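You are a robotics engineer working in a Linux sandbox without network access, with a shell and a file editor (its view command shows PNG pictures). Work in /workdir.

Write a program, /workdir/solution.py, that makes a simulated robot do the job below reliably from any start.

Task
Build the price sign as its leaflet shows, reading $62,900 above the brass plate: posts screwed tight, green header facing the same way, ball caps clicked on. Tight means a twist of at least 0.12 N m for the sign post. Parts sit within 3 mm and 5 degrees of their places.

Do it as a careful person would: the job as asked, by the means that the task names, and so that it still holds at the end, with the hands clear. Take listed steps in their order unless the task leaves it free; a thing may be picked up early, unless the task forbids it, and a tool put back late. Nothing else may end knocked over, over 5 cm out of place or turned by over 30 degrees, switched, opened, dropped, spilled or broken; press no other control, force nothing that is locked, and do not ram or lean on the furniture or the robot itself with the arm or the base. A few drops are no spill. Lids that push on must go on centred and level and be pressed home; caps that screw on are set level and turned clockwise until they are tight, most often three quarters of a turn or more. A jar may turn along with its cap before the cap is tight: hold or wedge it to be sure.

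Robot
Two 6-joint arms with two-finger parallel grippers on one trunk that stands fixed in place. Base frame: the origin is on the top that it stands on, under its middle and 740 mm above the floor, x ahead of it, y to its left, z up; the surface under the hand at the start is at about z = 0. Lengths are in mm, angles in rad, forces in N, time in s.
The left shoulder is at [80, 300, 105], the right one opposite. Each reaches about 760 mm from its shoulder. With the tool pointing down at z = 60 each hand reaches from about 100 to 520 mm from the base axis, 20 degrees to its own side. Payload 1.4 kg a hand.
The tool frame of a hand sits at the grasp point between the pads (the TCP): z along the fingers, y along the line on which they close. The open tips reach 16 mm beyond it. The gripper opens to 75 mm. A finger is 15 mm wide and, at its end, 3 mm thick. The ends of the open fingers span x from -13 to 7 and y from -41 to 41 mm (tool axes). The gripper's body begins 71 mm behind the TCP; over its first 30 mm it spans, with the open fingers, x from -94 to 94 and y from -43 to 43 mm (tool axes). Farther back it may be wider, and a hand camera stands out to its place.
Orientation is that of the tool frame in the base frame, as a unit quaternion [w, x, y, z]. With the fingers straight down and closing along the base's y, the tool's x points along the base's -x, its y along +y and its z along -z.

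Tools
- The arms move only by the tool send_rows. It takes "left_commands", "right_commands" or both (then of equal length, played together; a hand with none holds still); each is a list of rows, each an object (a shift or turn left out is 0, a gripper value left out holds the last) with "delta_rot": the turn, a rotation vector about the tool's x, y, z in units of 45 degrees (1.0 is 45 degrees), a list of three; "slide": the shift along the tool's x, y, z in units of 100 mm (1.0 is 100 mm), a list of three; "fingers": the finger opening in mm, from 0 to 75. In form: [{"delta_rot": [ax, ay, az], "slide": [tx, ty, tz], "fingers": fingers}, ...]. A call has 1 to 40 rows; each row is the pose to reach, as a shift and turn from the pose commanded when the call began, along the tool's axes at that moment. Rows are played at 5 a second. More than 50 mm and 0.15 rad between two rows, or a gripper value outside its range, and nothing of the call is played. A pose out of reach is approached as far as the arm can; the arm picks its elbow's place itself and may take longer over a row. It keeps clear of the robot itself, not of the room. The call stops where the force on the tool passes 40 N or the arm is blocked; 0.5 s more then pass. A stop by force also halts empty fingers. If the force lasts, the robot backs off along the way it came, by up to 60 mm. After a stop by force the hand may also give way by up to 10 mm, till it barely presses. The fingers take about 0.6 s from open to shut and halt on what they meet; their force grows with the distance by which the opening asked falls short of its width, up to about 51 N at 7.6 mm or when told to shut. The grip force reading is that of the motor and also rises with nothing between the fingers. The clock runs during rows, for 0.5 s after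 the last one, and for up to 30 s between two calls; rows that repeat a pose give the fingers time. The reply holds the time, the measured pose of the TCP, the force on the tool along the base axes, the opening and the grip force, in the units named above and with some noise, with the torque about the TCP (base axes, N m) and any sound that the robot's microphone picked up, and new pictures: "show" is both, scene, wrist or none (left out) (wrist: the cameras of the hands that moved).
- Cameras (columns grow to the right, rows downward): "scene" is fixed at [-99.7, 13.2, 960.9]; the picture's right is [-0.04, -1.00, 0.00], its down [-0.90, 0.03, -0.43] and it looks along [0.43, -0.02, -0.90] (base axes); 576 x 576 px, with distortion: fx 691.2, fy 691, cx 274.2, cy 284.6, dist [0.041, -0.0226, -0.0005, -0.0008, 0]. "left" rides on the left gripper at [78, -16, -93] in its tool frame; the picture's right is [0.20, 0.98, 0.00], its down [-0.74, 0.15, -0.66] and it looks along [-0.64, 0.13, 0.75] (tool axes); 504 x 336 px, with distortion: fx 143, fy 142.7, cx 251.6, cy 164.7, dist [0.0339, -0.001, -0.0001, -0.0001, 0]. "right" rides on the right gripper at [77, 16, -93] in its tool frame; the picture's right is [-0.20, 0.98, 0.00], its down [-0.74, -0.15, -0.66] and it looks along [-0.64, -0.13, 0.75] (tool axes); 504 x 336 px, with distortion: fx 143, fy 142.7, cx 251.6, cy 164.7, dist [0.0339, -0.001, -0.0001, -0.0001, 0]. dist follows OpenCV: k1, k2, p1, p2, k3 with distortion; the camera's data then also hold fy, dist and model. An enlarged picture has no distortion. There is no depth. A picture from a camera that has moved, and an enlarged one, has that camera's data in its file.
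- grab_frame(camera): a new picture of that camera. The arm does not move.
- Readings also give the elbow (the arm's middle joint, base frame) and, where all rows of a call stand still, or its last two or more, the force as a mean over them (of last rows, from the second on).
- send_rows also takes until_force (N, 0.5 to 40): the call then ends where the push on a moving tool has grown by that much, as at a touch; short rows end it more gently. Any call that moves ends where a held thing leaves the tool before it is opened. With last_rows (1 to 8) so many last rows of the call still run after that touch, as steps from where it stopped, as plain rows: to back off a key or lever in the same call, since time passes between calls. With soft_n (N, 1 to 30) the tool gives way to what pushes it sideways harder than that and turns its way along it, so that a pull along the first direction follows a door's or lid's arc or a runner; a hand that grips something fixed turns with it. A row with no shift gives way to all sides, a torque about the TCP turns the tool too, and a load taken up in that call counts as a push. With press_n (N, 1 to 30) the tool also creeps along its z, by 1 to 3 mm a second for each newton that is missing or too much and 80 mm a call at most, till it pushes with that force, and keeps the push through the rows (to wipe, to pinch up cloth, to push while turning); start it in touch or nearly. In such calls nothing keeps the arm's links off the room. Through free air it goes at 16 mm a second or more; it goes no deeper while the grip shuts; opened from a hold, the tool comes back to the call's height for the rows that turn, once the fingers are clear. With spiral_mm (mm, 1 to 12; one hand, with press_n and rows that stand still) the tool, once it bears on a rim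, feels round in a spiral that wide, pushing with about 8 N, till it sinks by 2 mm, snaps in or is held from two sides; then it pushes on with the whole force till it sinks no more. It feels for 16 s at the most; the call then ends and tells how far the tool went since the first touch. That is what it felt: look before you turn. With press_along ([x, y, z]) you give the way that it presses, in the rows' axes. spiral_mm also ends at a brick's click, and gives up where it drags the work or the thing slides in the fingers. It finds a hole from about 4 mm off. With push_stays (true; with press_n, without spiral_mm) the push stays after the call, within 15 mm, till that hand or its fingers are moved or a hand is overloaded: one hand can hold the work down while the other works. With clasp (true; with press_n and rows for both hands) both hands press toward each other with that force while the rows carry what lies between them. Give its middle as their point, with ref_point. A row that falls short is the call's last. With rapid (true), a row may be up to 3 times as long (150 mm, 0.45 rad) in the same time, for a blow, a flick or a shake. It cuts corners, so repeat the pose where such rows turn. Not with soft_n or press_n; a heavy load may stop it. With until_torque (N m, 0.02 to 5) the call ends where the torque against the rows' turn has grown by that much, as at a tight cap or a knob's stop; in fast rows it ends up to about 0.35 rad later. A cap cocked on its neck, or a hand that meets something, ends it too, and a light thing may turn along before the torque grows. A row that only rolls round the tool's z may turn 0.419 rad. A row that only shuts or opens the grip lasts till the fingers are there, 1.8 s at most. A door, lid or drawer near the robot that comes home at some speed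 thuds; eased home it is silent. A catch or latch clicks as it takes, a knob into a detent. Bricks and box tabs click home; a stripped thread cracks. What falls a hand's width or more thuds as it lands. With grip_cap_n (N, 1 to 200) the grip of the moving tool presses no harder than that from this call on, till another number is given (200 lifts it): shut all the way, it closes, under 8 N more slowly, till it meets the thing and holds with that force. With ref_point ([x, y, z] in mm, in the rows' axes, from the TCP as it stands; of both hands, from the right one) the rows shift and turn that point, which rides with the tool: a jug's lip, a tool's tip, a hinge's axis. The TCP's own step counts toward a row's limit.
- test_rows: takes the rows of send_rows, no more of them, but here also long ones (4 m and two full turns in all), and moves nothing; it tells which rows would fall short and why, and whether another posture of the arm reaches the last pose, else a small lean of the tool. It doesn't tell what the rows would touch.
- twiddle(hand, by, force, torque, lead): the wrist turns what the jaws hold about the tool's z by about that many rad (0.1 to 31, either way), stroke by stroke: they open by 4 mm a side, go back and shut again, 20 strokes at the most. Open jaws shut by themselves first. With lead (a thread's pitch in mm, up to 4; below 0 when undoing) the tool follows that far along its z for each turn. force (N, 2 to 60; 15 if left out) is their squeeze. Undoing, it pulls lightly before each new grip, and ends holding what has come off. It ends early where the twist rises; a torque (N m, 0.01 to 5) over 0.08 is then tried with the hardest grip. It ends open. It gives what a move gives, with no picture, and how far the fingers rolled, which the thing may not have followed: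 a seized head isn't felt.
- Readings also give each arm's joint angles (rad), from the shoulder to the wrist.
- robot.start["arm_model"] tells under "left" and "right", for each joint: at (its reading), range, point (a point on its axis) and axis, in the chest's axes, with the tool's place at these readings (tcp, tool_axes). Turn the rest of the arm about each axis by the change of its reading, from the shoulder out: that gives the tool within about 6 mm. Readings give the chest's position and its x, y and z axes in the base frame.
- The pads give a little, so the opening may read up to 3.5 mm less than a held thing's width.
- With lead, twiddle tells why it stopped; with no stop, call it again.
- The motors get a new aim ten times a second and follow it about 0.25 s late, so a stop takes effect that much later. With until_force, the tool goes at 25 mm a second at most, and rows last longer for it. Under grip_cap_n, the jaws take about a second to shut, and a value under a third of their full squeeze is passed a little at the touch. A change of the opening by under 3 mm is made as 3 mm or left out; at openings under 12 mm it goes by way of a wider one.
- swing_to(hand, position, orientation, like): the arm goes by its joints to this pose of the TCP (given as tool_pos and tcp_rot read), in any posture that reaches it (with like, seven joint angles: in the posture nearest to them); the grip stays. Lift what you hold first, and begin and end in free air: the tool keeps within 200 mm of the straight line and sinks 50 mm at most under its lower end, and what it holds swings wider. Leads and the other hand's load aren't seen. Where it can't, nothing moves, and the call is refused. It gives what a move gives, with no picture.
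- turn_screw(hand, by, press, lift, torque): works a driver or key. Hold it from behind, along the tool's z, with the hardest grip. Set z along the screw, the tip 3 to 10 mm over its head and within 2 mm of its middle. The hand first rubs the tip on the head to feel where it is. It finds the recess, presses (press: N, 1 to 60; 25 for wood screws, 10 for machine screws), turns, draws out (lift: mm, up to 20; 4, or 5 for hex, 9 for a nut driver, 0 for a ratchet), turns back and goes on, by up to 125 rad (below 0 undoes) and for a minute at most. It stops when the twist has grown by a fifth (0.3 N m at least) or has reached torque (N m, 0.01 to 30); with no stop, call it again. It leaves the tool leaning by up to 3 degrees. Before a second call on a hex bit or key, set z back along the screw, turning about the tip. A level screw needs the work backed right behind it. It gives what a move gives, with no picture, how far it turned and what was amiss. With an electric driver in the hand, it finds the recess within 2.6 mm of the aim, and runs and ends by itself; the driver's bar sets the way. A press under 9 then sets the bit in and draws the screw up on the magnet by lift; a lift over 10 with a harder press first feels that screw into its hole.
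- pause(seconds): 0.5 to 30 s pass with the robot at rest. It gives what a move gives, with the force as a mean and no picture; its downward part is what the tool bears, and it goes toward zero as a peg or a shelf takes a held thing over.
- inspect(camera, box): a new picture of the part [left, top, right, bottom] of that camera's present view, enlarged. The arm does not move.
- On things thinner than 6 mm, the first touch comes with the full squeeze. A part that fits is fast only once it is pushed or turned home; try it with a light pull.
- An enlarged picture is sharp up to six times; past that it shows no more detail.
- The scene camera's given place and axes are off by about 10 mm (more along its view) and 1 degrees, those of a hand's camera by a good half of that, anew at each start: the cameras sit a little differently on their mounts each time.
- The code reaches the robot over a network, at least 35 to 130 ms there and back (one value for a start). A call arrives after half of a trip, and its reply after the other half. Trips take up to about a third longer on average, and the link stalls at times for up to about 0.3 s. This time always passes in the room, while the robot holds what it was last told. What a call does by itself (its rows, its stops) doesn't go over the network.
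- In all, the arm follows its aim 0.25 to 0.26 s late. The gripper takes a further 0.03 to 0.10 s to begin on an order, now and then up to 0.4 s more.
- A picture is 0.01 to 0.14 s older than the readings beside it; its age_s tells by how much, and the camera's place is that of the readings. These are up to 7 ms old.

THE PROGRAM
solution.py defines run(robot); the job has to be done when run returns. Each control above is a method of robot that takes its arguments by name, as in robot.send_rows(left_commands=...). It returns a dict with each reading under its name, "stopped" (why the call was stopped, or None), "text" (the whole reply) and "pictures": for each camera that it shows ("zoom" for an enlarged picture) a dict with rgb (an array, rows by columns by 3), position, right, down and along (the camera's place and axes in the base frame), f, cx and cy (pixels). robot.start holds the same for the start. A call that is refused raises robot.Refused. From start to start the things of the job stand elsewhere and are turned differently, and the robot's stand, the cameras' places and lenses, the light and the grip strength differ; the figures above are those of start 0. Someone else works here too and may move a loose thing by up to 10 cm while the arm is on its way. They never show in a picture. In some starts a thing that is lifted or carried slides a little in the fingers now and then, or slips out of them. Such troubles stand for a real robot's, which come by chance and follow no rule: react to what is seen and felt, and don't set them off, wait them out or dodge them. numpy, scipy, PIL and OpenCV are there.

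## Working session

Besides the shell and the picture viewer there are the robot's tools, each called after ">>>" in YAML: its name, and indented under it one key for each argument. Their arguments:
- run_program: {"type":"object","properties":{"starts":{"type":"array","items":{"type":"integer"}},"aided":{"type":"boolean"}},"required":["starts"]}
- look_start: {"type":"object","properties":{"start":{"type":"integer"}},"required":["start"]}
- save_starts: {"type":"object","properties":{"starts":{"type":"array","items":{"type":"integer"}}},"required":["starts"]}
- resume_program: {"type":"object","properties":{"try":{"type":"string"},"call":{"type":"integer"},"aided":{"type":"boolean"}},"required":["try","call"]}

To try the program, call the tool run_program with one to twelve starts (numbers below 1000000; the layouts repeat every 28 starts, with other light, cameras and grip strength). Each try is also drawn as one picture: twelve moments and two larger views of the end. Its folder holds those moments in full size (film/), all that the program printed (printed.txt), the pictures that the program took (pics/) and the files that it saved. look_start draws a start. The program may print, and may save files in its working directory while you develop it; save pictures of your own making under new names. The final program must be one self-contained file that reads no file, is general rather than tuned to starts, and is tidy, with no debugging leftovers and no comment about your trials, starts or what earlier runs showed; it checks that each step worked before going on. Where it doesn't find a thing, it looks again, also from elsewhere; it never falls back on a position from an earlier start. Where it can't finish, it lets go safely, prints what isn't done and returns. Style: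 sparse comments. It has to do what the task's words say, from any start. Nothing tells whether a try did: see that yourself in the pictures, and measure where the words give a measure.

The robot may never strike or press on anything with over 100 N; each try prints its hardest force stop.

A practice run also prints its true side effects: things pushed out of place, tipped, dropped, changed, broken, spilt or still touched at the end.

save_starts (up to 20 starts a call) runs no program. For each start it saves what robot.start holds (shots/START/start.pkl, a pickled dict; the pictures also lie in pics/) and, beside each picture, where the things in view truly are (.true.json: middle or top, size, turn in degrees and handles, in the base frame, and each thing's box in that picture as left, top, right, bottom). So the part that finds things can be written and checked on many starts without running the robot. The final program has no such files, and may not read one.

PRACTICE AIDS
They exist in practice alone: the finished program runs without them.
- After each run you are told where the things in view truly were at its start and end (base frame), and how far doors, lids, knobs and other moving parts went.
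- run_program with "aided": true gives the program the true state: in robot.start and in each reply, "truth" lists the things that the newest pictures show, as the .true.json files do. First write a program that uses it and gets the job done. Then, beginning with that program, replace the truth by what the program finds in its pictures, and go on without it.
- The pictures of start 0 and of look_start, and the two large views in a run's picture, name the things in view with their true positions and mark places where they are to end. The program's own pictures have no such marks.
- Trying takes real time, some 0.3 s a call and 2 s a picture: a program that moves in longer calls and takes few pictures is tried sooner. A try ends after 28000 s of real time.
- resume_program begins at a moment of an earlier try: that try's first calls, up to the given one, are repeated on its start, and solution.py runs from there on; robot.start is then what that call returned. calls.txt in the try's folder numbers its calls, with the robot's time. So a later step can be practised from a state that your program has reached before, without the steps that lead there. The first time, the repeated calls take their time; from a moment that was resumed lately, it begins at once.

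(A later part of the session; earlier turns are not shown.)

```bash
cd /workdir && cat src/f_arm.py src/g_bench.py
```

```text
# ---------------------------------------------------------------- an arm

class Arm:
    """One arm: its readings, how it truly stands beside them, and its moves. Poses and angles are true ones."""

    PLAY, located = 0.003, True

    def __init__(self, robot, belief, side):
        self.robot, self.belief, self.name = robot, belief, side
        self.chain = Chain(robot.start, side)
        self.offset, self.sag, self.play = (belief.enrol(6) for _ in range(3))
        belief.fade(self.offset, 0, [0.025, 0.025, 0.025, 0.04, 0.04, 0.04])
        belief.fade(self.sag, 0, 0.02)
        belief.fade(self.play, 0, self.PLAY)
        self.fingers = {s: Thing(belief, kind) for s, kind in FINGERS.items()}
        self.read_q = self.held = self.cache = None
        self.take(robot.start)
        self.camera = Camera(belief, side, robot.start["pictures"][side], self)
        outward = flat(*self.chain.points[0, :2], np.sign(self.chain.points[0, 1]) * 70 * DEG)
        self.rest = self.chain.inverse(outward @ shift(270, 0, 260) @ DOWN @ turn(Y, -40 * DEG))

    def take(self, reply):
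        def reading(key):
            return np.array(reply[f"{self.name}_{key}"], float)

        self.read = pose(Rotation.from_quat(np.roll(reading("tcp_rot"), -1)).as_matrix(), reading("tool_pos"))
        self.gap, self.force, self.moment = float(reading("finger_gap")), reading("wrist_force"), reading("moment")
        coarse, fine = reading("joint angles")[Chain.JOINTS], self.chain.inverse(self.read)
        q = fine if np.abs(fine - coarse).max() < 0.05 else coarse
        if self.read_q is not None:
            keep = np.exp(-np.abs(q - self.read_q) / 0.5 - norm(q - self.read_q) / 2)
            self.belief.fade(self.play, keep, self.PLAY * np.sqrt(1 - keep ** 2))
        self.read_q, self.load = q, self.loads(q)
        for s, finger in self.fingers.items():
            finger.attach(self, shift(y=s * self.gap / 2), 0)
        return reply

    def loads(self, q):
        """The weight's lever on each joint, roughly 1 at full reach."""
        T, points, axes = self.chain.forward(q)
        masses = [(T[..., :3, :3] @ [-40, 0, -110] + T[..., :3, 3], 6),
                  ((points[..., 2, :] + points[..., 3, :]) / 2, 3), ((points[..., 1, :] + points[..., 2, :]) / 2, 2)]
        return sum((np.cross(at[..., None, :] - points, -Z) * axes).sum(-1) * (np.arange(6) < joints)
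                   for at, joints in masses) / 400

    def bend(self, load):
        x = self.belief.x
        return x[self.offset] + x[self.sag] * load + x[self.play]

    @property
    def q(self):
        return self.read_q + self.bend(self.load)

    def stance(self):
        q = self.q
        if self.cache is None or (self.cache[0] != q).any():
            self.cache = q, self.chain.forward(q), {}
        return self.cache[1]

    @property
    def pose(self):
        return self.stance()[0]

    def rates(self):
        _, points, axes = self.stance()
        screws = np.c_[np.cross(points, axes), axes].T
        J = self.belief.rates()
        J[:, self.offset], J[:, self.sag], J[:, self.play] = screws, screws * self.load, screws
        return J

    def readings_for(self, q):
        return q - self.bend(self.loads(q - self.bend(self.load)))

    def margin(self, q):
        return self.chain.margin(self.readings_for(q))

    def balls(self, q, gap):
        """Centres and radii of balls that enclose the gripper and the links; the fingers come first."""
        T, points, _ = self.chain.forward(q)
        tool = np.vstack([(FINGER_BALLS + [0, gap / 2, 0, 0]) * [1, s, 1, 1] for s in (-1, 1)]
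                         + [PALM_BALLS, [*self.camera.rel[:3, 3], 23]])
        links = [points[..., j, :] * (1 - t) + points[..., j + 1, :] * t
                 for j, steps in ((1, 4), (2, 5), (3, 2), (4, 1)) for t in np.arange(steps) / steps]
        centres = tool[:, :3] @ np.swapaxes(T[..., :3, :3], -1, -2) + T[..., None, :3, 3]
        return np.concatenate([centres, np.stack(links, -2)], -2), np.r_[tool[:, 3], np.full(len(links), 48)]

    def hides(self, _, eye, pts):
        self.stance()
        if self.gap not in self.cache[2]:
            self.cache[2][self.gap] = self.balls(self.q, self.gap)
        centres, radii = self.cache[2][self.gap]
        keep = (radii > 8) & (norm(centres - eye, axis=1) > radii + 20)
        return passes_near(eye, pts, centres[keep], radii[keep] + 0.008 * norm(centres[keep] - eye, axis=1))

    def send(self, rows, fingers=None, **options):
        """Play rows, given as poses relative to the tool as it stands."""
        commands = [{"delta_rot": (rotvec(D) * 4 / np.pi).tolist(), "slide": (D[:3, 3] / 100).tolist()} for D in rows]
        if fingers is not None:
            for command in commands:
                command["fingers"] = float(np.clip(fingers, 0, 75))
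        reply = self.take(self.robot.send_rows(**{f"{self.name}_commands": commands}, **options))
        log(f"  {self.name} {len(rows)} rows", options, "at", self.pose[:3, 3].round(1), "F", self.force, "M", self.moment, "gap", self.gap, reply["stopped"], reply["clock"])  #dbg
        return reply

    def rows_to(self, qs):
        return inv(self.chain.forward(self.read_q)[0]) @ self.chain.forward(self.readings_for(qs))[0]

    def follow(self, path, **options):
        """Go through a list of joint angles; returns the last reply."""
        fine = np.vstack([np.linspace(a, b, int(np.abs(b - a).max() / 0.01) + 2) for a, b in zip(path, path[1:])])
        T = self.chain.forward(fine)[0]
        steps = np.maximum(norm(np.diff(T[:, :3, 3], axis=0), axis=1) / 32, norm(np.diff(T[:, :3, :3], axis=0), axis=(1, 2)) / 0.15)
        way = np.r_[0, np.cumsum(steps)]
        count = int(way[-1]) + 1
        marks = np.r_[np.linspace(0, way[-1], count + 1)[1:-1], way[-1] - min(0.3, way[-1] / count / 2), way[-1]]
        qs = np.stack([np.interp(marks, way, angles) for angles in fine.T], 1)
        parts = np.array_split(qs, (len(qs) - 1) // 24 + 1)
        for part in parts:
            rows = self.rows_to(part)
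            rows = np.concatenate([between(np.eye(4), rows[0], 40), rows[1:]])
            reply = self.send(rows, **{k: v for k, v in options.items() if k != "show" or part is parts[-1]})
            if reply["stopped"]:
                break
        return reply

    def move(self, T, step=25., hold=0, **options):
        """Go straight to a pose nearby."""
        goal = self.rows_to(self.chain.inverse(T))
        if np.isnan(goal).any():
            goal = inv(self.pose) @ T
        return self.send(between(np.eye(4), goal, step) + [goal] * hold, **options)

    def grip(self, gap, **options):
        return self.send([np.eye(4)] * 3, fingers=gap, **options)


def between(A, B, step):
    """Poses from just after A to B, at most step mm apart."""
    count = int(max(norm(B[:3, 3] - A[:3, 3]) / step, norm(rotvec(inv(A) @ B)) / 0.12)) + 1
    return [blend(A, B, t) for t in np.arange(1, count + 1) / count]


# ---------------------------------------------------------------- finding the things

class Trouble(Exception):
    """A step did not work out."""


class Bench:
    """The cameras, the arms and the things on the table."""

    def __init__(self, robot):
        self.robot, self.belief = robot, Belief()
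        self.arms = [Arm(robot, self.belief, side) for side in ("left", "right")]
        self.scene = Camera(self.belief, "scene", robot.start["pictures"]["scene"])
        self.plinth, self.rack, self.leaflet, self.header, self.trunk = (
            Thing(self.belief, kind) for kind in (PLINTH, RACK, LEAFLET, HEADER, TRUNK))
        self.posts, self.caps, self.tiles = ([Thing(self.belief, kind) for _ in range(count)]
                                             for kind, count in ((POST, 2), (CAP, 2), (TILE, 8)))
        self.trunk.attach(self.belief, np.eye(4), 0)
        for k, tile in enumerate(self.tiles):
            tile.attach(self.rack, rack_slot(k), IN_SLOT)
        self.things = [self.leaflet, self.plinth, self.rack, self.header, *self.posts, *self.caps, *self.tiles]

    def other(self, arm):
        return self.arms[arm is self.arms[0]]

    def located(self):
        return [thing for thing in self.things if thing.located] + [self.trunk]

    def blockers(self):
        return self.located() + [part for arm in self.arms for part in (arm, *arm.fingers.values())]

    def shoot(self, camera, reply=None):
        if not reply or camera.name not in reply["pictures"]:
            reply = self.robot.grab_frame(camera=camera.name)
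        return Picture(reply["pictures"][camera.name], camera)

    def zoom(self, camera, pts, most=6., border=1.15):
        """An enlarged picture that takes in the points."""
        size = camera.lens.size
        px = np.clip(camera.lens.pixels(pts), 0, size)
        half = size * np.clip((border * np.ptp(px, axis=0) / size).max(), 1 / most, 0.99) / 2
        middle = np.clip((px.min(0) + px.max(0)) / 2, half, size - half)
        corners = np.r_[middle - half, middle + half].round().astype(int)
        return Picture(self.robot.inspect(camera=camera.name, box=corners.tolist())["pictures"]["zoom"], camera)

    def observe(self, pictures, things, doubt=None):
        verdict = self.belief.observe(pictures, [t for t in things if t.located], self.blockers(), doubt)
        snap(pictures, [t for t in things if t.located], self)  #dbg
        return verdict

    def hidden(self, eye, pts, but):
        return np.any([b.hides(b.pose, eye, pts) for b in self.blockers() if b not in but], 0)

    def unexplained(self, pic):
        """A mask of the pixels that show free table within the job's area, or things not yet located."""
        grid = np.mgrid[4:pic.size[1]:8, 4:pic.size[0]:8][::-1].transpose(1, 2, 0)
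        spots = pic.on_plane(grid.reshape(-1, 2), 30)
        free = (spots[:, 0] > -30) & (norm(spots, axis=1) < 1100)
        if self.leaflet.located:
            free &= (apply(inv(self.leaflet.pose), spots)[:, 1] < 45) & (np.abs(spots[:, 1]) < 520)
        for part in self.arms:
            free &= ~part.hides(part.pose, pic.pose[:3, 3], spots)
        free = cv2.resize(free.reshape(grid.shape[:2]).astype(np.uint8), None, fx=8, fy=8, interpolation=cv2.INTER_NEAREST)
        free = window(free, (0, 0), pic.size) > 0
        for thing in self.located():
            if thing not in (self.leaflet, self.trunk):
                free &= cv2.dilate(pic.mask(thing.shape, thing.pose).astype(np.uint8), np.ones((5, 5))) == 0
        return free

    def votes(self, pic, kind):
        material = "paper" if kind is TILE else kind.shape.material
        against = 0.15 if kind in (RACK, LEAFLET) else 0.5
        return ((pic.likeness(material) - against) / (1 - against) * self.unexplained(pic)).astype(np.float32)

    def search(self, pic):
        """Locate those missing things that the picture shows."""
        for thing in (self.leaflet, self.plinth, self.rack, self.header):
            if not thing.located:
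                self.search_large(pic, thing)
        for group in (self.posts + self.caps, self.tiles):
            tried = []
            for _ in range(10):
                missing = [thing for thing in group if thing.parent is None]
                if not missing:
                    break
                spots = [px for px in patches(pic, self.votes(pic, missing[0].kind), 110)
                         if all(norm(px - old) > 3 for old in tried)]
                if not spots:
                    break
                tried.append(spots[0])
                self.search_small(pic, spots[0], missing)

    def search_large(self, pic, thing):
        votes = self.votes(pic, thing.kind)
        trials = [best_pose(pic, votes, thing.kind, px) for px in patches(pic, votes, 1000)[:3]]
        for gain, fill, T in sorted(trials, key=lambda trial: -trial[0])[:2]:
            log("large", thing.name, round(gain), round(fill, 2), T[:3, 3].round(), round(yaw_of(T) / DEG))  #dbg
            if fill < 0.2:
                continue
            thing.attach(self.belief, T, on_table(40, 4))
            if thing is self.leaflet:
                return
            if self.observe([self.zoom(pic.camera, apply(T, thing.shape.pts))], [thing], doubts(4, 2, 2, 1, 0.7, 1)).get(thing):
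                return
            thing.parent = None

    def search_small(self, pic, px, missing):
        spot = pic.on_plane(px, 30)
        if not within_job(spot):
            return
        close = self.zoom(pic.camera, spot + 45 * np.r_[np.eye(3), -np.eye(3)], most=6 if pic.camera is self.scene else 3)
        votes = self.votes(close, missing[0].kind)
        kinds = [TILE] if missing[0].kind is TILE else [POST, CAP]
        gain, fill, T, kind = max(((*best_pose(close, votes, kind, close.pixels(spot)), kind) for kind in kinds),
                                  key=lambda trial: trial[0])
        thing = next((thing for thing in missing if thing.kind is kind), None)
        log("small", kind.name, round(gain), round(fill, 2), T[:3, 3].round(), T[:3, 2].round(2))  #dbg
        if thing and fill > 0.5:
            thing.attach(self.belief, T, on_table(40, 8), apply(T, thing.shape.centre))
            if not self.observe([close], [thing], doubts(1, 1, 1, 3, 3, 3)).get(thing):
                thing.parent = None


def within_job(spot):
    return abs(spot[1]) < 520 and 0 < spot[0] < 620
```

```bash
cd /workdir && cat src/h_plan.py src/i_job.py dev/dbg.py dev/q1.py dev/lib.py
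```

```text
# ---------------------------------------------------------------- planning

Site = namedtuple("Site", "anchor rel entry")
Hold = namedtuple("Hold", "cost spin above out")


def level_spins(kind, T, grasp, step=15):
    """The turns of a round part about its axis that leave the closing line level and the fingers pointing down."""
    spins = np.array([turn(Z, angle) for angle in np.arange(0, 360 if kind.round else 1, step) * DEG])
    tools = T @ spins @ grasp.pose
    return spins[(np.abs(tools[:, 2, 1]) < 0.15) & (tools[:, 2, 2] < -0.05)]


class Planner:
    """Chooses hands, grasps, viewpoints and routes that keep clear of everything."""

    def __init__(self, bench):
        self.bench, self.dice = bench, np.random.default_rng(0)

    def gaps(self, pts, ignore=()):
        """How far points are from the located things and from the sides of the job's area."""
        things = [thing for thing in self.bench.located() if thing not in ignore]
        across = [thing.pose[1, 3] for thing in self.bench.located()]
        side = np.minimum(max(420, max(across) + 80) - pts[:, 1], pts[:, 1] - min(-420, min(across) - 80))
        gaps = np.minimum(np.maximum(side, pts[:, 2] - 75), np.maximum(side + 110, pts[:, 2] - 170))
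        for thing in things:
            gaps = np.minimum(gaps, thing.shape.distance(apply(inv(thing.pose), pts)))
        return gaps

    def room(self, arm, q, gap, ignore=(), other_q=None):
        """The least clearance of an arm and of what it holds, for each row of joint angles."""
        centres, radii = arm.balls(q, gap)
        if arm.held and arm.held not in ignore:
            T = arm.chain.forward(q)[0] @ arm.held.rel
            centres = np.concatenate([centres, arm.held.shape.skin @ T[:, :3, :3].transpose(0, 2, 1) + T[:, None, :3, 3]], 1)
            radii = np.r_[radii, np.zeros(len(arm.held.shape.skin))]
        pts = centres.reshape(-1, 3)
        gaps = np.minimum(self.gaps(pts, [arm.held, *ignore]), pts[:, 2])
        other = self.bench.other(arm)
        balls, sizes = other.balls(other.q if other_q is None else other_q, other.gap)
        base = np.array([other.chain.points[0], other.chain.points[0] * (1, 1, 0)])
        balls, sizes = np.r_[balls[sizes > 8], base], np.r_[sizes[sizes > 8], 55, 55]
        gaps = np.minimum(gaps, (cdist(pts, balls) - sizes).min(1) - 10)
        return (gaps.reshape(len(q), -1) - radii).min(1)

    def way_out(self, thing, T, entry):
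        """Two shifts from a pose: up and out of its seat, then to where the thing can be carried off."""
        for height, aside in itertools.product(entry + np.arange(16, 100, 12), (0, -24, 24)):
            offset = height * Z + aside * unit(T[:3, 1] * (1, 1, 0))
            if self.gaps(apply(T, thing.shape.skin) + offset, [thing]).min() >= 13:
                break
        return height * Z, offset

    @staticmethod
    def strain(arm, tools):
        """Joint angles for tool poses, and a cost that grows toward the joints' limits and with the reach."""
        q = arm.chain.inverse(tools)
        margin, reach = arm.margin(q), norm(tools[..., :2, 3] - arm.chain.points[0, :2], axis=-1)
        cost = (2 * ramp(-margin, -0.25, 0) ** 2 + 4 * ramp(reach, 350, 750) ** 2
                + 0.5 * (q[..., 5] / 2) ** 2 + 0.5 * (q[..., 4] - np.pi / 2) ** 2)
        return q, np.where(margin > 0.04, cost, np.inf)

    def holds(self, thing, T, entry):
        """For each arm and grasp, the cheapest way to hold a thing at T and to lift it from there."""
        found, out, top = {}, self.way_out(thing, T, entry), apply(T, thing.shape.pts)[:, 2].max()
        for arm, (k, grasp) in itertools.product(self.bench.arms, enumerate(thing.kind.grasps)):
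            spins = level_spins(thing.kind, T, grasp)
            if not len(spins):
                continue
            tools = T @ spins @ grasp.pose
            above = (top + 28 - tools[0, 2, 3]) * Z
            q, cost = self.strain(arm, np.array([shift(*offset) for offset in (0 * Z, *out, above)]) @ tools[:, None])
            cost = grasp.cost + cost.max(1)
            rows = np.flatnonzero(np.isfinite(cost))
            if not len(rows):
                continue
            room = self.room(arm, q[rows].reshape(-1, 6), grasp.width + OPENING, [thing], self.bench.other(arm).rest)
            room = room.reshape(-1, 4)
            cost[rows] += np.where((room > [1, 3, 6, 6]).all(1), ramp(-room[:, 1:].min(1), -20, 0), np.inf)
            best = cost.argmin()
            if np.isfinite(cost[best]):
                found[arm, k] = Hold(cost[best], spins[best], above, out)
        return found

    def relays(self, thing, starts, ends):
        """Sites where a thing held in one of the ways starts can be set down and be taken in one of the ways ends."""
        bench, kind, sites = self.bench, thing.kind, []
        if kind is TILE:
            taken = [tile.rel[0, 3] for tile in bench.tiles if tile.parent is bench.rack and tile is not thing]
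            sites = [(0, Site(bench.rack, rack_slot(k), 11)) for k in range(8)
                     if all(abs(rack_slot(k)[0, 3] - x) > 20 for x in taken)]
        places = np.array([shift(x, y) for x in range(120, 481, 30) for y in range(-330, 331, 30)])
        wanted, rated = (25 if kind is HEADER else 60), []
        for rest, yaws in kind.rests if kind is CAP else kind.rests[:1]:
            for yaw in np.arange(0, 360 if len(yaws) > 1 else 1, 15 if kind is HEADER else 30) * DEG:
                stance = turn(Z, yaw) @ rest
                skin = apply(stance, thing.shape.skin[::3])
                free = self.gaps((places[:, None, :3, 3] + skin).reshape(-1, 3), [thing]).reshape(len(places), -1).min(1)
                spots, costs = places[free > 14] @ stance, {}
                for arm, k in {*starts, *ends}:
                    tools = spots[:, None] @ level_spins(kind, stance, kind.grasps[k], 45) @ kind.grasps[k].pose
                    costs[arm, k] = kind.grasps[k].cost + self.strain(arm, tools)[1].min(1, initial=np.inf)
                total = (np.min([starts[key] + costs[key] for key in starts], 0) + 3 * ramp(-free[free > 14], -wanted, 0)
                         + np.min([ends[key].cost + costs[key] for key in ends], 0))
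                rated += [(total[k], 3 * ramp(-free[free > 14][k], -wanted, 0), spots[k]) for k in np.argsort(total)[:3]]
        rated.sort(key=lambda entry: entry[0])
        return sites + [(cramped + 3 * (kind is TILE), Site(bench.belief, T, 0)) for _, cramped, T in rated[:16]]

    def onward(self, thing, site, starts):
        """The cheapest of the given holds to go on with, and the site and hold that it leads to next."""
        def at(site):
            return self.holds(thing, site.anchor.pose @ site.rel, site.entry)

        ends = at(site)
        plans = [(starts[key] + ends[key].cost, key, site, ends[key]) for key in starts if key in ends]
        if starts and ends and min((plan[0] for plan in plans), default=np.inf) > 6 + min(starts.values()):
            for extra, relay in self.relays(thing, starts, ends):
                there = at(relay)
                rest = min((there[key].cost + ends[key].cost for key in there if key in ends), default=np.inf)
                plans += [(starts[key] + there[key].cost + rest + extra + 3, key, relay, there[key])
                          for key in starts if key in there]
        return min((plan for plan in plans if np.isfinite(plan[0])), key=lambda plan: plan[0], default=None)

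    def raised(self, arm, q, height):
        """Joint angles that lift the hand; it leans outward where it has to."""
        T = arm.chain.forward(q)[0]
        across = unit(np.cross(T[:3, 3] - arm.chain.points[0], Z))
        tries = arm.chain.inverse(np.array([pose(rot(across * lean) @ T[:3, :3], T[:3, 3] + height * Z)
                                            for lean in np.arange(0, 70, 8) * DEG]))
        return next((q for q, margin in zip(tries, arm.margin(tries)) if margin > 0.04), q)

    def route(self, arm, goal, gap, margin=22):
        """Joint angles that lead clear to the goal."""
        start = arm.q
        ends = self.room(arm, np.array([start, goal]), gap)

        def rate(path):
            q = np.vstack([np.linspace(a, b, int(np.abs(b - a).max() / 0.04) + 2) for a, b in zip(path, path[1:])])
            T = arm.chain.forward(q)[0]
            steps = norm(np.diff(T[:, :3, 3], axis=0), axis=1) + 40 * norm(np.diff(q, axis=0), axis=1)
            way = np.r_[0, np.cumsum(steps)]
            need = np.minimum(margin, np.minimum(ends[0] + 0.12 * way, ends[1] + 0.12 * way[::-1]) - 2.5)
            room = self.room(arm, q, gap)
            risk = 3 * ramp(-room, -50, 0) + 2 * ramp(-T[:, 2, 3], -170, -90)
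            return max(0, (need - room).max()), steps @ (1 + risk[1:])

        lifts = [[self.raised(arm, q, max(least, level - arm.chain.forward(q)[0][2, 3])) for q in (start, goal)]
                 for least, level in ((0, 130), (25, 170), (50, 210), (90, 260))]
        paths = [[start, goal]] + [[start, *pair, goal] for pair in lifts]
        rated = [(rate(path), path) for path in paths]
        for _ in range(80):
            if min(score for score, _ in rated)[0] == 0:
                break
            a, b = lifts[self.dice.integers(4)]
            via = self.raised(arm, (a + b) / 2 + self.dice.normal(0, 0.35, 6), self.dice.uniform(0, 120))
            if arm.margin(via) > 0.04:
                rated.append((rate([start, a, via, b, goal]), [start, a, via, b, goal]))
        (lack, _), path = min(rated, key=lambda entry: entry[0])
        log("  route", len(path), "lack", round(lack, 1), "ends", ends.round(1))  #dbg
        if lack > max(8, min(margin, *ends) - 4):
            raise Trouble("there is no clear way for the arm")
        return path

    def vantage(self, arm, pts, facing=Z, near=130, margin=40, but=()):
        """Joint angles from which the hand's camera sees points well, from the side that they face."""
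        middle, count = pts.mean(0), 4000
        away = unit(self.dice.normal(size=(count, 3)) + Z + facing)
        eye = middle + away * self.dice.uniform(near, near + 200, (count, 1))
        right = unit(np.cross(away, self.dice.normal(size=(count, 3))))
        cameras = np.tile(np.eye(4), (count, 1, 1))
        cameras[:, :3] = np.stack([right, np.cross(-away, right), -away, eye], -1)
        cameras = cameras @ turn(X, -22 * DEG)
        seen = (pts - eye[:, None]) @ cameras[:, :3, :3]
        x, y = (seen[..., :2] / np.maximum(seen[..., 2:], 1)).transpose(2, 0, 1)
        q = arm.chain.inverse(cameras @ inv(arm.camera.rel))
        good = ((np.abs(x) < 1.3) & (y > -0.95) & (y < -0.08)).all(1) & (away @ facing > 0.3) & (arm.margin(q) > 0.1)
        cost = norm(eye - middle, axis=1) / np.maximum(away @ facing, 0.01) ** 0.7 + 25 * norm(q - arm.q, axis=1)
        best = np.flatnonzero(good)[np.argsort(cost[good])][:150]
        for k in best[self.room(arm, q[best], arm.gap) > margin] if len(best) else ():
            if not self.bench.hidden(eye[k], pts, [arm, *arm.fingers.values(), *but]).any():
                return q[k]
        return None


# ---------------------------------------------------------------- handling

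class Lost(Trouble):
    """A thing is not where it was believed to be."""


class Hands:
    """Looking, picking up and setting down."""

    def __init__(self, robot):
        self.bench = Bench(robot)
        self.planner = Planner(self.bench)

    def travel(self, arm, goal, fingers=None, margin=22, **options):
        path = self.planner.route(arm, goal, max(arm.gap, fingers or 0), margin)
        reply = arm.follow(path, fingers=fingers, **options)
        if reply["stopped"]:
            raise Lost(f"the {arm.name} arm was stopped: {reply['stopped']}")
        return reply

    def park(self, arm):
        if np.abs(arm.q - arm.rest).max() > 0.15:
            self.travel(arm, arm.rest)

    def wake(self):
        """Find each hand camera's place from its view of the fingers, and clear the scene camera's view."""
        bench = self.bench
        for arm in bench.arms:
            self.look_at_fingers(arm)
            arm.follow([arm.q, self.planner.raised(arm, arm.q, 45), self.planner.raised(arm, arm.q, 130), arm.rest])

    def look_at_fingers(self, arm):
        fingers = arm.fingers.values()
        pts = np.vstack([apply(finger.pose, finger.shape.pts) for finger in fingers])
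        self.bench.observe([self.bench.zoom(arm.camera, pts, border=1.4)], fingers)

    def look(self, arm, thing, pts=None, reply=None):
        """Check a thing and the big parts round it with the hand's camera: in a zoom on pts, or in the whole view."""
        bench = self.bench
        pic = bench.shoot(arm.camera, reply) if pts is None else bench.zoom(arm.camera, pts, most=3)
        wanted = [t for t in (thing, arm.held) if t]
        verdict = bench.observe([pic], dict.fromkeys(wanted + [bench.plinth, bench.rack]))
        return pic, verdict

    def settle(self, arm, goal, within=0.4, tries=4):
        """Bring the tool to a pose nearby, against the joints' friction."""
        for _ in range(tries):
            error = untwist(inv(arm.pose) @ goal)
            log("  settle", error[:3].round(2), (error[3:] / DEG).round(2))  #dbg
            if norm(error[:3] + np.cross(error[3:], 30 * Z)) < within and norm(error[3:]) < within * DEG:
                return
            if arm.move(goal, step=12, hold=1)["stopped"]:
                raise Lost("the hand met something")

    def pick(self, thing, arm, k, hold):
        bench, grasp = self.bench, thing.kind.grasps[k]
        log("PICK", thing.name, arm.name, k, thing.pose[:3, 3].round(1))  #dbg

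        def goal(offset=0 * Z):
            return shift(*offset) @ thing.pose @ hold.spin @ grasp.pose

        self.park(bench.other(arm))
        reply = self.travel(arm, arm.chain.inverse(goal(hold.above)), grasp.width + OPENING, show="wrist")
        self.look(arm, thing, reply=reply)
        self.settle(arm, goal(hold.above), 2, 1)
        self.look(arm, thing, apply(thing.pose, thing.shape.pts))
        if arm.move(goal(), step=8, until_force=15)["stopped"]:
            raise Lost("the hand met something")
        self.settle(arm, goal(), 0.7, 3)
        self.look(arm, thing, apply(thing.pose, thing.shape.pts))
        self.settle(arm, goal(), 0.7, 3)
        arm.grip(0)
        if not grasp.width - 4.5 < arm.gap < grasp.width + 2:
            raise Lost("the fingers did not close on it")
        thing.attach(arm, squeezed(thing.kind, inv(arm.pose) @ thing.pose @ hold.spin, grasp),
                     doubts(0.7, 0.3, 0.7, 0.5, 1.5, 0.5), 0 * Z)
        arm.held = thing
        start = arm.pose
        arm.move(shift(*hold.out[0]) @ start, step=8)
        if hold.out[1][:2].any():
            arm.move(shift(*hold.out[1]) @ start, step=12)

    def put(self, arm, site, hold, fit):
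        bench, thing = self.bench, arm.held
        log("PUT", thing.name, arm.name, (site.anchor.pose @ site.rel)[:3, 3].round(1))  #dbg

        def goal(offset=0 * Z):
            return shift(*offset) @ site.anchor.pose @ site.rel @ hold.spin @ inv(thing.rel)

        def mouth():
            return np.r_[apply(thing.pose, thing.shape.pts), apply(site.anchor.pose @ site.rel, thing.shape.pts)]

        reply = self.travel(arm, arm.chain.inverse(goal(hold.out[1])), show="wrist")
        self.look(arm, None, reply=reply)
        self.settle(arm, goal(hold.out[1]), 1.5, 2)
        self.settle(arm, goal(hold.out[0]), 1.5, 1)
        self.look(arm, None, mouth())
        near = (site.entry + 3) * Z
        for _ in range(2):
            self.settle(arm, goal(near))
            self.look(arm, None, mouth())
        self.settle(arm, goal(near))
        fit(arm, goal, site)
        width = arm.gap
        thing.attach(site.anchor, site.rel @ hold.spin, IN_SLOT)
        arm.held = None
        arm.grip(width + OPENING)
        arm.move(shift(*hold.above) @ arm.pose, step=12)
        self.look(arm, thing, apply(thing.pose, thing.shape.pts))

    def lower(self, arm, goal, site):
        arm.move(goal(-1.5 * Z), step=2.5, until_force=10)
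        log("  depth", untwist(arm.pose @ inv(goal())).round(2), (arm.pose - goal())[:3, 3].round(2))  #dbg

    def bring(self, thing, site, fit):
        for _ in range(3):
            holds = self.planner.holds(thing, thing.pose, 11 * (thing.parent is self.bench.rack))
            _, (arm, k), stop, hold = self.planner.onward(thing, site, {key: h.cost for key, h in holds.items()})
            self.pick(thing, arm, k, holds[arm, k])
            self.put(arm, stop, hold, fit if stop is site else self.lower)
            if stop is site:
                return


def squeezed(kind, rel, grasp):
    """A part's pose in the tool once the pads have centred it and laid it along themselves."""
    wanted = inv(grasp.pose)
    off = untwist(rel @ inv(wanted))
    return twist(off * [1, 0, 1, 0, 1, 0]) @ wanted


import pickle, time, traceback
np.set_printoptions(precision=2, suppress=True, linewidth=200)
_LOG = []
_N = [0]


def log(*a):
    with open("log.txt", "a") as f:
        print(*a, file=f)


def snap(pictures, things, bench):
    for pic in pictures:
        im = (255 * (np.clip(pic.rgb, 0, 255) / 255) ** .7).astype('u1')[..., ::-1].copy()
        C = inv(pic.pose)
        for t in things:
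            T = C @ t.pose
            for m, p, _, o in t.shape.contours(inv(T)[:3, 3], 2.):
                q = apply(T, p); q = q[q[:, 2] > 5]
                u = pic.project(q).round().astype(int)
                u = u[(u >= 0).all(1) & (u[:, 0] < im.shape[1]) & (u[:, 1] < im.shape[0])]; im[u[:, 1], u[:, 0]] = (255, 255, 0)
        cv2.putText(im, str(_N[0]), (3, 16), 0, .55, (0, 255, 255), 2)
        cv2.imwrite("s%03d.jpg" % _N[0], im, [cv2.IMWRITE_JPEG_QUALITY, 92]); log("  snap", _N[0], pic.camera.name); _N[0] += 1


class Recorder:
    def __init__(self, robot):
        self.robot, self.start, self.Refused, self.n = robot, robot.start, robot.Refused, 0
        self.file = open("rec.pkl", "wb"); pickle.dump(robot.start, self.file)

    def __getattr__(self, name):
        def call(**kw):
            self.n += 1
            try:
                r = getattr(self.robot, name)(**kw)
            except self.robot.Refused as e:
                pickle.dump((name, kw, str(e)), self.file); log("REFUSED", name, e); raise
            pickle.dump((name, kw, r), self.file); self.file.flush()
            if name not in ("inspect", "grab_frame"):
                text = r["text"]
                extra = [l for l in text.split("\n") if not l.startswith(("left_", "right_", "clock", "chest"))]
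                log("   #%d" % self.n, name, " ".join(extra)[:400])
            return r
        return call
def run(robot):
    robot = Recorder(robot)
    H = Hands(robot); b = H.bench; P = H.planner
    try:
        H.wake()
        pic = b.shoot(b.scene); b.search(pic); snap([pic], b.located(), b)
        print([t.name for t in b.things if not t.located])
        for t in (b.plinth, b.rack, b.header):
            if t.pose[1, 0] > 0: t.rest = t.rest @ turn(Z, np.pi)
        for arm, sg in zip(b.arms, (-1, 1)):
            for t, pts, facing in ((b.rack, [(sg * x, -5, z) for x in (0, 215) for z in (15, 70)], -b.rack.pose[:3, 1]),
                           (b.plinth, [(sg * x, -36, z) for x in (-50, 180) for z in (2, 26)], -b.plinth.pose[:3, 1])):
                pts = apply(t.pose, pts)
                q = P.vantage(arm, pts, facing, but=[t] + b.tiles)
                log("VIEW", q)
                if q is None: continue
                r = H.travel(arm, q, 30, margin=40, show="wrist")
                H.look(arm, b.header, reply=r); H.look(arm, None, pts); H.look_at_fingers(arm)
            H.park(arm)
        for j, k in ((1, 7), (0, 3), (2, 4)):
            H.bring(b.tiles[k], Site(b.plinth, plinth_slot(j), 12.5), H.lower)
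    except Exception:
        traceback.print_exc()
import pickle,json,sys,glob,time
for f in sorted(glob.glob('/workdir/src/[a-y]_*.py')): exec(compile(open(f).read(),f,'exec'))
np.set_printoptions(precision=2,suppress=True,linewidth=170)
VERBOSE=False
def log(*a):
    if VERBOSE: print(*a)
def snap(*a,**k): pass
def draw(pic,things,scale=1,gamma=.7):
    im=(255*(np.clip(pic.rgb,0,255)/255)**gamma).astype('u1')[...,::-1].copy()
    im=cv2.resize(im,None,fx=scale,fy=scale,interpolation=cv2.INTER_CUBIC)
    C=inv(pic.pose)
    for t in things:
        T=C@t.pose
        for m,p,_,o in t.shape.contours(inv(T)[:3,3],1.5):
            q=apply(T,p);q=q[q[:,2]>5]
            u=((pic.project(q)+.5)*scale-.5).round().astype(int)
            u=u[(u>=0).all(1)&(u[:,0]<im.shape[1])&(u[:,1]<im.shape[0])];im[u[:,1],u[:,0]]=(255,255,0)
    return im
def grid(ims,cols,path='/workdir/v/a.png'):
    h=max(i.shape[0] for i in ims);w=max(i.shape[1] for i in ims);rows=-(-len(ims)//cols)
    W=np.zeros((h*rows,w*min(cols,len(ims)),3),'u1')
    for k,i in enumerate(ims): W[k//cols*h:k//cols*h+i.shape[0],k%cols*w:k%cols*w+i.shape[1]]=i
    cv2.imwrite(path,W)
def truth(s):
    out=[]
    for c in ('scene','left','right'):
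        for t in json.load(open(f'/workdir/shots/{s}/pics/000_{c}.true.json'))['things']:
            if not any(t['name']==o['name'] and t['centre']==o['centre'] for o in out): out.append(t)
    return out
def records(run):
    f=open(glob.glob(f'/workdir/runs/{run}*/rec.pkl')[0],'rb');st=pickle.load(f);out=[]
    while True:
        try: out.append(pickle.load(f))
        except EOFError: return st,out
def readpose(r,side): return pose(Rotation.from_quat(np.roll(r[side+'_tcp_rot'],-1)).as_matrix(),r[side+'_tool_pos'])
```

View /workdir/start0/pics/000_scene.png

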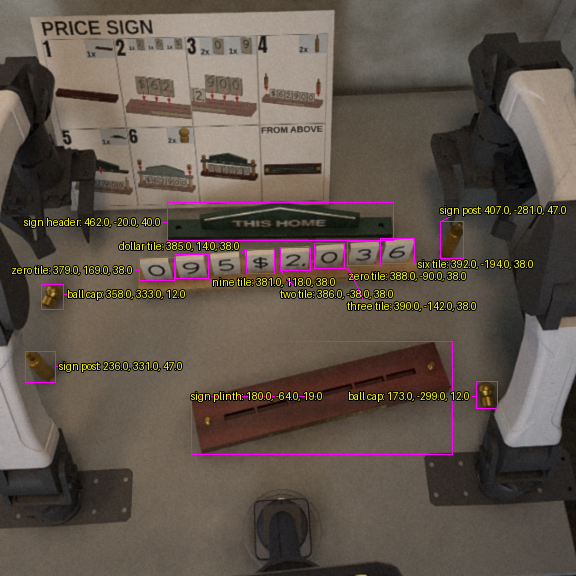

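```bash
cd /workdir && ls runs runs/009*/ | head -120; cat shots/0/pics/000_scene.true.json | head -c 3000
```

```text
runs:
003_start0
004_start0
005_start0
006_start1
006_start4
006_start7
007_start7
008_start7
009_start7
010_start7

runs/009_start7/:
calls.txt
film
film.png
log.txt
pics
printed.txt
rec.pkl
s000.jpg
s001.jpg
s002.jpg
s003.jpg
s004.jpg
s005.jpg
s006.jpg
s007.jpg
s008.jpg
s009.jpg
s010.jpg
s011.jpg
s012.jpg
s013.jpg
s014.jpg
s015.jpg
s016.jpg
s017.jpg
s018.jpg
s019.jpg
s020.jpg
s021.jpg
s022.jpg
s023.jpg
s024.jpg
s025.jpg
s026.jpg
s027.jpg
s028.jpg
s029.jpg
s030.jpg
s031.jpg
s032.jpg
s033.jpg
s034.jpg
s035.jpg
s036.jpg
s037.jpg
s038.jpg
s039.jpg
s040.jpg
s041.jpg
s042.jpg
s043.jpg
s044.jpg
s045.jpg
solution.py
{"time_s": 0.0, "things": [{"name": "sign plinth", "centre": [180.0, -64.0, 19.0], "size": [360.0, 72.0, 38.0], "yaw": -79.0, "tilt": 0, "foot_top_z": [0.0, 38.0], "box": [191, 341, 452, 454]}, {"name": "zero tile", "centre": [379.0, 169.0, 38.0], "size": [42.0, 9.0, 66.0], "yaw": -88.0, "tilt": 0, "foot_top_z": [5.0, 71.0], "box": [139, 257, 174, 280]}, {"name": "nine tile", "centre": [381.0, 118.0, 38.0], "size": [42.0, 9.0, 66.0], "yaw": -88.0, "tilt": 0, "foot_top_z": [5.0, 71.0], "box": [175, 254, 208, 278]}, {"name": "dollar tile", "centre": [385.0, 14.0, 38.0], "size": [42.0, 9.0, 66.0], "yaw": -88.0, "tilt": 0, "foot_top_z": [5.0, 71.0], "box": [246, 249, 274, 273]}, {"name": "two tile", "centre": [386.0, -38.0, 38.0], "size": [42.0, 9.0, 66.0], "yaw": -88.0, "tilt": 0, "foot_top_z": [5.0, 71.0], "box": [280, 247, 310, 270]}, {"name": "zero tile", "centre": [388.0, -90.0, 38.0], "size": [42.0, 9.0, 66.0], "yaw": -88.0, "tilt": 0, "foot_top_z": [5.0, 71.0], "box": [314, 243, 344, 268]}, {"name": "six tile", "centre": [392.0, -194.0, 38.0],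 "size": [42.0, 9.0, 66.0], "yaw": -88.0, "tilt": 0, "foot_top_z": [5.0, 71.0], "box": [380, 238, 414, 263]}, {"name": "sign header", "centre": [462.0, -20.0, 40.0], "size": [360.0, 32.0, 80.0], "yaw": -92.0, "tilt": 0, "foot_top_z": [0.0, 80.0], "box": [167, 202, 393, 240]}, {"name": "sign post", "centre": [236.0, 331.0, 47.0], "size": [22.0, 21.0, 93.0], "yaw": -81.0, "tilt": 0, "foot_top_z": [0.0, 93.0], "box": [25, 351, 55, 382]}, {"name": "sign post", "centre": [407.0, -281.0, 47.0], "size": [22.0, 21.0, 93.0], "yaw": -67.0, "tilt": 0, "foot_top_z": [0.0, 93.0], "box": [440, 221, 463, 258]}, {"name": "ball cap", "centre": [358.0, 333.0, 12.0], "size": [25.0, 25.0, 36.0], "yaw": 159.0, "tilt": 85, "foot_top_z": [-2.0, 26.0], "box": [41, 284, 63, 309]}, {"name": "ball cap", "centre": [173.0, -299.0, 12.0], "size": [25.0, 25.0, 36.0], "yaw": -178.0, "tilt": 85, "foot_top_z": [-2.0, 26.0], "box": [476, 381, 497, 408]}, {"name": "three tile", "centre": [390.0, -142.0, 38.0], "size": [42.0, 9.0, 66.0], "yaw": -88.0, "tilt": 0, "foot_top_z": [5.0, 71.0], "box": [347, 241, 380, 265]}, {"name": "light bulb", "centre": [420.0, 462.0, 38.0], "size": [21.0, 21.0, 61.0], "yaw": -90.0, "tilt": 0, "foot_top_z": [7.0, 68.0]}, {"name": "light bulb", "centre": [420.0, 510.0, 38.0], "size": [21.0, 21.0, 61.0], "yaw": -90.0, "tilt": 0, "foot_top_z": [7.0, 68.0]}, {"name": "bulb block", "centre": [420.0, 510.0, 9.0], "size": [144.0, 48.0, 18.0], "yaw": -90.0, "tilt": 0, "foot_top_z": [0.0, 18.0]}]}
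```

View /workdir/runs/009_start7/film.png

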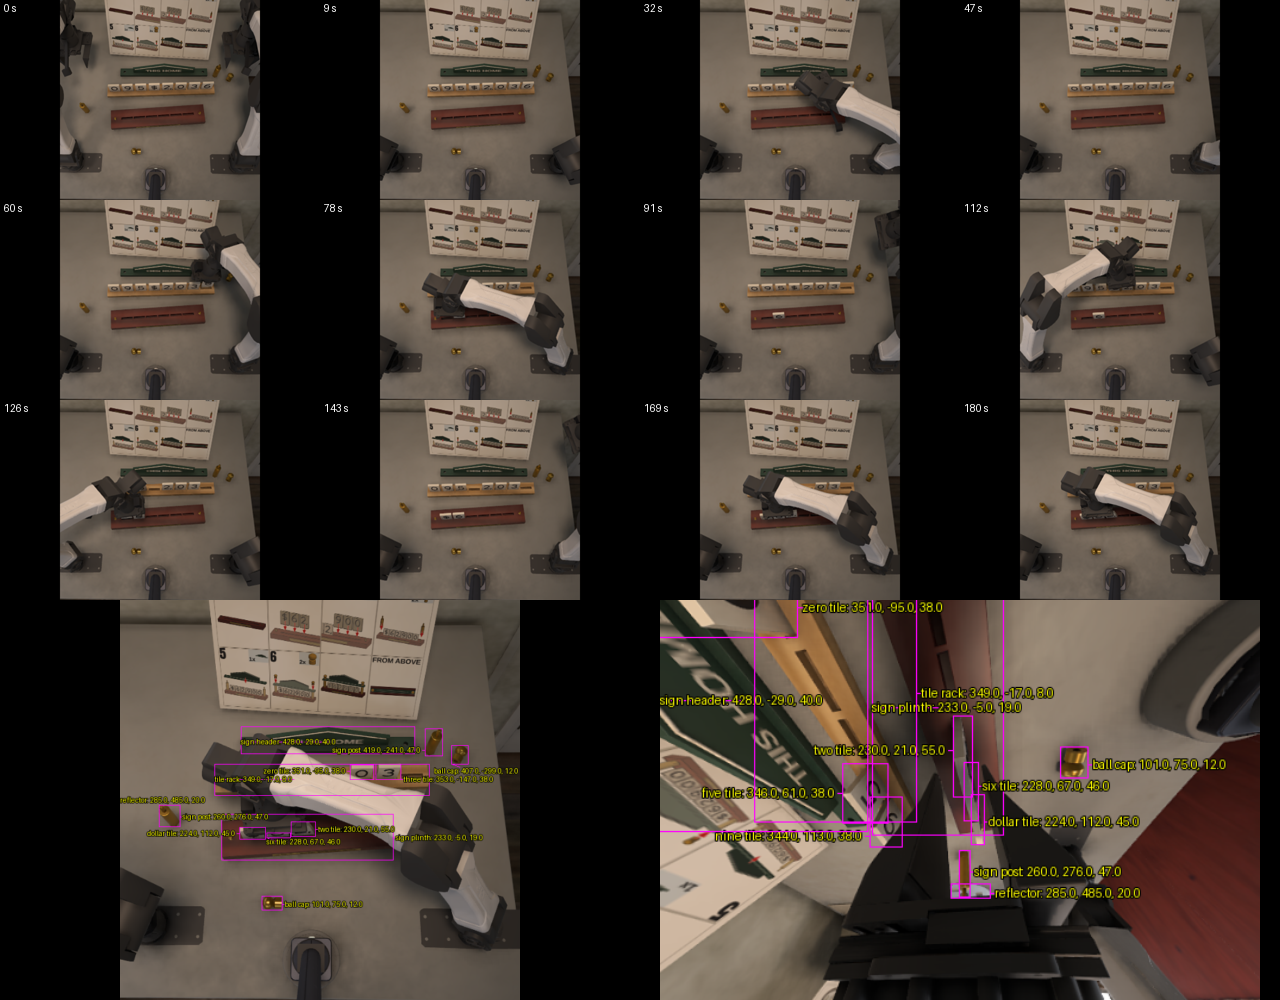

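```bash
cd /workdir && grep -v "^   #" runs/009_start7/log.txt | cut -c1-170 | sed -n 60,150p; grep "^   #" runs/009_start7/log.txt | sed -n 30,33p
```

```text
  snap 17 right
  saw {'finger': 0.38}
  saw {'finger': 0.54}
  snap 18 right
VIEW [ 1.72 -0.78  2.69  0.68  2.41  0.95]
  route 5 lack 0 ends [37.4 43.7]
  right 12 rows {'show': 'wrist'} at [ 131.4 -114.6   71.8] F [-2.3  0.2  0.9] M [ 0.03 -0.02 -0.03] gap 30.4 None 35.6
  saw {'plinth': 0.71, 'rack': 0.31}
  saw {'plinth': 0.71}
  snap 19 right
  saw {'plinth': 0.55, 'rack': 0.27}
  saw {'plinth': 0.55}
  snap 20 right
  saw {'finger': 0.94}
  saw {'finger': 0.94}
  snap 21 right
  route 4 lack 0 ends [36.1 53.4]
  right 13 rows {} at [ 288.3 -294.8  227.6] F [-0.7 -1.1 -0.9] M [-0.01 -0.02  0.04] gap 30.4 None 39.9
  right 12 rows {} at [ 149.  -553.5  258.7] F [ 0.5 -1.3  2.8] M [0.07 0.03 0.  ] gap 30.4 None 42.9
PICK tile right 6 [ 349.3 -198.3    5. ]
  route 4 lack 0 ends [53.3 11.4]
  right 16 rows {} at [ 332.1 -405.5  219.2] F [-1.4  0.4 -1.6] M [-0.02 -0.03 -0.02] gap 30.4 None 46.8
  right 15 rows {'show': 'wrist'} at [ 345.2 -197.   102.3] F [2.1 0.7 1.3] M [ 0.   -0.01 -0.04] gap 30.4 None 50.4
  saw {'tile': 0.86, 'plinth': 0.68, 'rack': 0.66}
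  snap 22 right
  settle [ 3.58 -5.95  4.94] [ 0.37 -0.49 -0.54]
  right 2 rows {} at [ 348.3 -199.    99.2] F [-0.6  0.4  1.2] M [-0.01  0.   -0.02] gap 30.4 None 51.6
  saw {'tile': 0.79, 'plinth': 0.74, 'rack': 0.53}
  snap 23 right
  right 5 rows {'until_force': 15} at [ 348.2 -198.6   64.2] F [-1.9  0.5  0.5] M [0.   0.04 0.03] gap 30.4 None 53.8
  settle [ 0.97  0.22 -1.09] [0.1  0.31 0.28]
  right 2 rows {} at [ 348.7 -199.1   64.4] F [-2.3 -0.5 -1.6] M [ 0.03 -0.02  0.  ] gap 30.4 None 54.9
  settle [ 0.51  0.7  -0.78] [-0.08 -0.04  0.07]
  right 2 rows {} at [ 348.4 -200.3   64.2] F [2.2 0.7 0.8] M [-0.01  0.    0.01] gap 30.4 None 55.9
  settle [-0.75  0.33 -0.64] [-0.01 -0.1  -0.02]
  right 2 rows {} at [ 348.2 -199.4   64.7] F [-0.7 -1.  -1.2] M [ 0.01  0.   -0.01] gap 30.4 None 56.9
  saw {'tile': 0.46, 'plinth': 0.31, 'rack': 0.72}
  saw {'tile': 0.47, 'rack': 0.73}
  snap 24 right
  settle [ 0.37  0.26 -0.44] [-0.04  0.07  0.08]
  right 3 rows {} at [ 347.7 -199.2   65.3] F [1.2 0.9 1. ] M [ 0.03 -0.03 -0.02] gap 8.3 None 58.6
  right 4 rows {} at [ 348.4 -199.9   91.2] F [ 0.9  0.7 -2. ] M [ 0.02 -0.03 -0.01] gap 8.3 None 60.0
  right 3 rows {} at [ 323.2 -199.4   93.4] F [2.  0.3 1. ] M [-0.02  0.03  0.04] gap 8.3 None 61.3
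PUT tile right [220.8  65.2  13.5]
  route 5 lack 0 ends [16.5 16. ]
  right 24 rows {'show': 'wrist'} at [221.3  65.  102.6] F [0.4 0.6 0.4] M [-0.05 -0.02  0.01] gap 8.3 None 66.9
  saw {'tile': 0.69, 'plinth': 0.97, 'rack': 0.91}
  snap 25 right
  settle [-4.03  3.17 -5.45] [-0.55 -1.56  0.26]
  right 2 rows {} at [221.1  64.9  98.8] F [ 0.5  0.1 -1.1] M [-0.02 -0.02  0.02] gap 8.3 None 68.1
  settle [-0.6   0.28 -3.41] [ 0.17 -0.38  0.05]
  right 2 rows {} at [221.6  64.4 102.5] F [ 0.3  1.4 -0.9] M [-0.02 -0.06 -0.02] gap 8.3 None 69.1
  settle [-0.19  0.69  0.31] [-0.04  0.27  0.  ]
  saw {'tile': 0.51, 'plinth': 0.99, 'rack': 0.98}
  snap 26 right
  settle [ 2.81 -0.09 11.98] [-0.13  0.1   0.38]
  right 3 rows {} at [218.9  63.6  90.9] F [-1.7 -3.7 -1.2] M [ 0.   -0.04  0.03] gap 8.3 None 70.6
  settle [-0.32 -1.68  1.88] [-0.03  0.15  0.12]
  right 2 rows {} at [220.9  64.8  90.2] F [-2.6 -2.6 -1.5] M [0.   0.02 0.  ] gap 8.3 None 71.6
  settle [0.52 0.37 0.9 ] [0.05 0.08 0.02]
  right 2 rows {} at [220.6  65.1  90.1] F [-0.7 -1.2  0.6] M [-0.02 -0.01  0.01] gap 8.3 None 72.6
  settle [0.79 0.11 0.72] [0.05 0.08 0.03]
  right 2 rows {} at [220.3  64.4  88.2] F [ 0.7  0.3 -0.1] M [ 0.   -0.02 -0.02] gap 8.3 None 73.7
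  saw {'tile': 0.4, 'plinth': 0.86, 'rack': 1.0}
  saw {'plinth': 0.85, 'rack': 1.0}
  snap 27 right
  settle [-0.25 -0.37 -0.72] [0.04 0.02 0.  ]
  right 2 rows {} at [220.1  64.4  88.3] F [-0.4  0.7  1.4] M [-0.04  0.01  0.  ] gap 8.3 None 75.0
  settle [-0.28 -0.37 -0.82] [0.04 0.02 0.  ]
  right 2 rows {} at [219.8  65.6  89.3] F [-1.5 -3.3 -0.7] M [ 0.04 -0.01  0.05] gap 8.3 None 76.1
  settle [ 1.16 -0.66 -0.2 ] [-0.08  0.09 -0.14]
  right 2 rows {} at [220.7  65.1  89.3] F [1.3 1.5 0.5] M [ 0.02 -0.01 -0.02] gap 8.3 None 77.1
  settle [ 0.64  0.26 -0.01] [-0.02  0.04 -0.39]
  right 2 rows {} at [220.7  64.2  88.8] F [-0.5  2.8  1.5] M [ 0.02  0.   -0.02] gap 8.3 None 78.1
  saw {'tile': 0.54, 'plinth': 0.91, 'rack': 1.0}
  snap 28 right
  settle [-0.53  0.2  -0.51] [0.16 0.1  0.12]
  right 2 rows {} at [220.8  64.6  88.8] F [-0.8 -1.9 -2.6] M [ 0.    0.02 -0.01] gap 8.3 None 79.4
  settle [ 0.01  0.36 -0.36] [-0.08  0.01  0.16]
  right 2 rows {} at [219.9  64.9  89.3] F [-0.7 -0.9 -0.5] M [0.01 0.02 0.02] gap 8.3 None 80.4
  settle [ 0.4  -0.5   0.04] [-0.15  0.08  0.34]
  right 2 rows {} at [221.4  64.5  90.1] F [ 0.4 -2.7 -1.9] M [ 0.02 -0.01 -0.02] gap 8.3 None 81.4
  settle [0.18 1.01 1.  ] [ 0.07 -0.28 -0.02]
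  right 2 rows {} at [219.7  63.5  88. ] F [0.5 3.2 1.1] M [-0.07  0.02  0.02] gap 8.3 None 82.5
  right 7 rows {'until_force': 10} at [220.2  65.   75. ] F [-0.7  0.1  1.1] M [0.   0.01 0.  ] gap 8.3 None 84.5
  depth [-0.22  1.32  0.82  0.01 -0.   -0.  ] [-0.17  0.54  1.33]
  right 3 rows {} at [220.3  64.2  73.7] F [-0.7 -1.8 -0.9] M [-0.01  0.01 -0.01] gap 30.2 None 85.9
  right 3 rows {} at [221.2  65.4 105.7] F [-0.7 -0.7 -2.2] M [ 0.02 -0.02  0.03] gap 30.2 None 87.1
  saw {'tile': 0.74, 'plinth': 0.97, 'rack': 1.0}
  snap 29 right
PICK tile left 1 [341.9   6.5   5. ]
   #52 send_rows right joints allow a turn about the tool's z of: [2.618, -1.571]
   #53 send_rows right joints allow a turn about the tool's z of: [2.618, -1.571]
   #55 send_rows right joints allow a turn about the tool's z of: [2.618, -1.571]
   #56 send_rows right joints allow a turn about the tool's z of: [2.618, -1.571]
```

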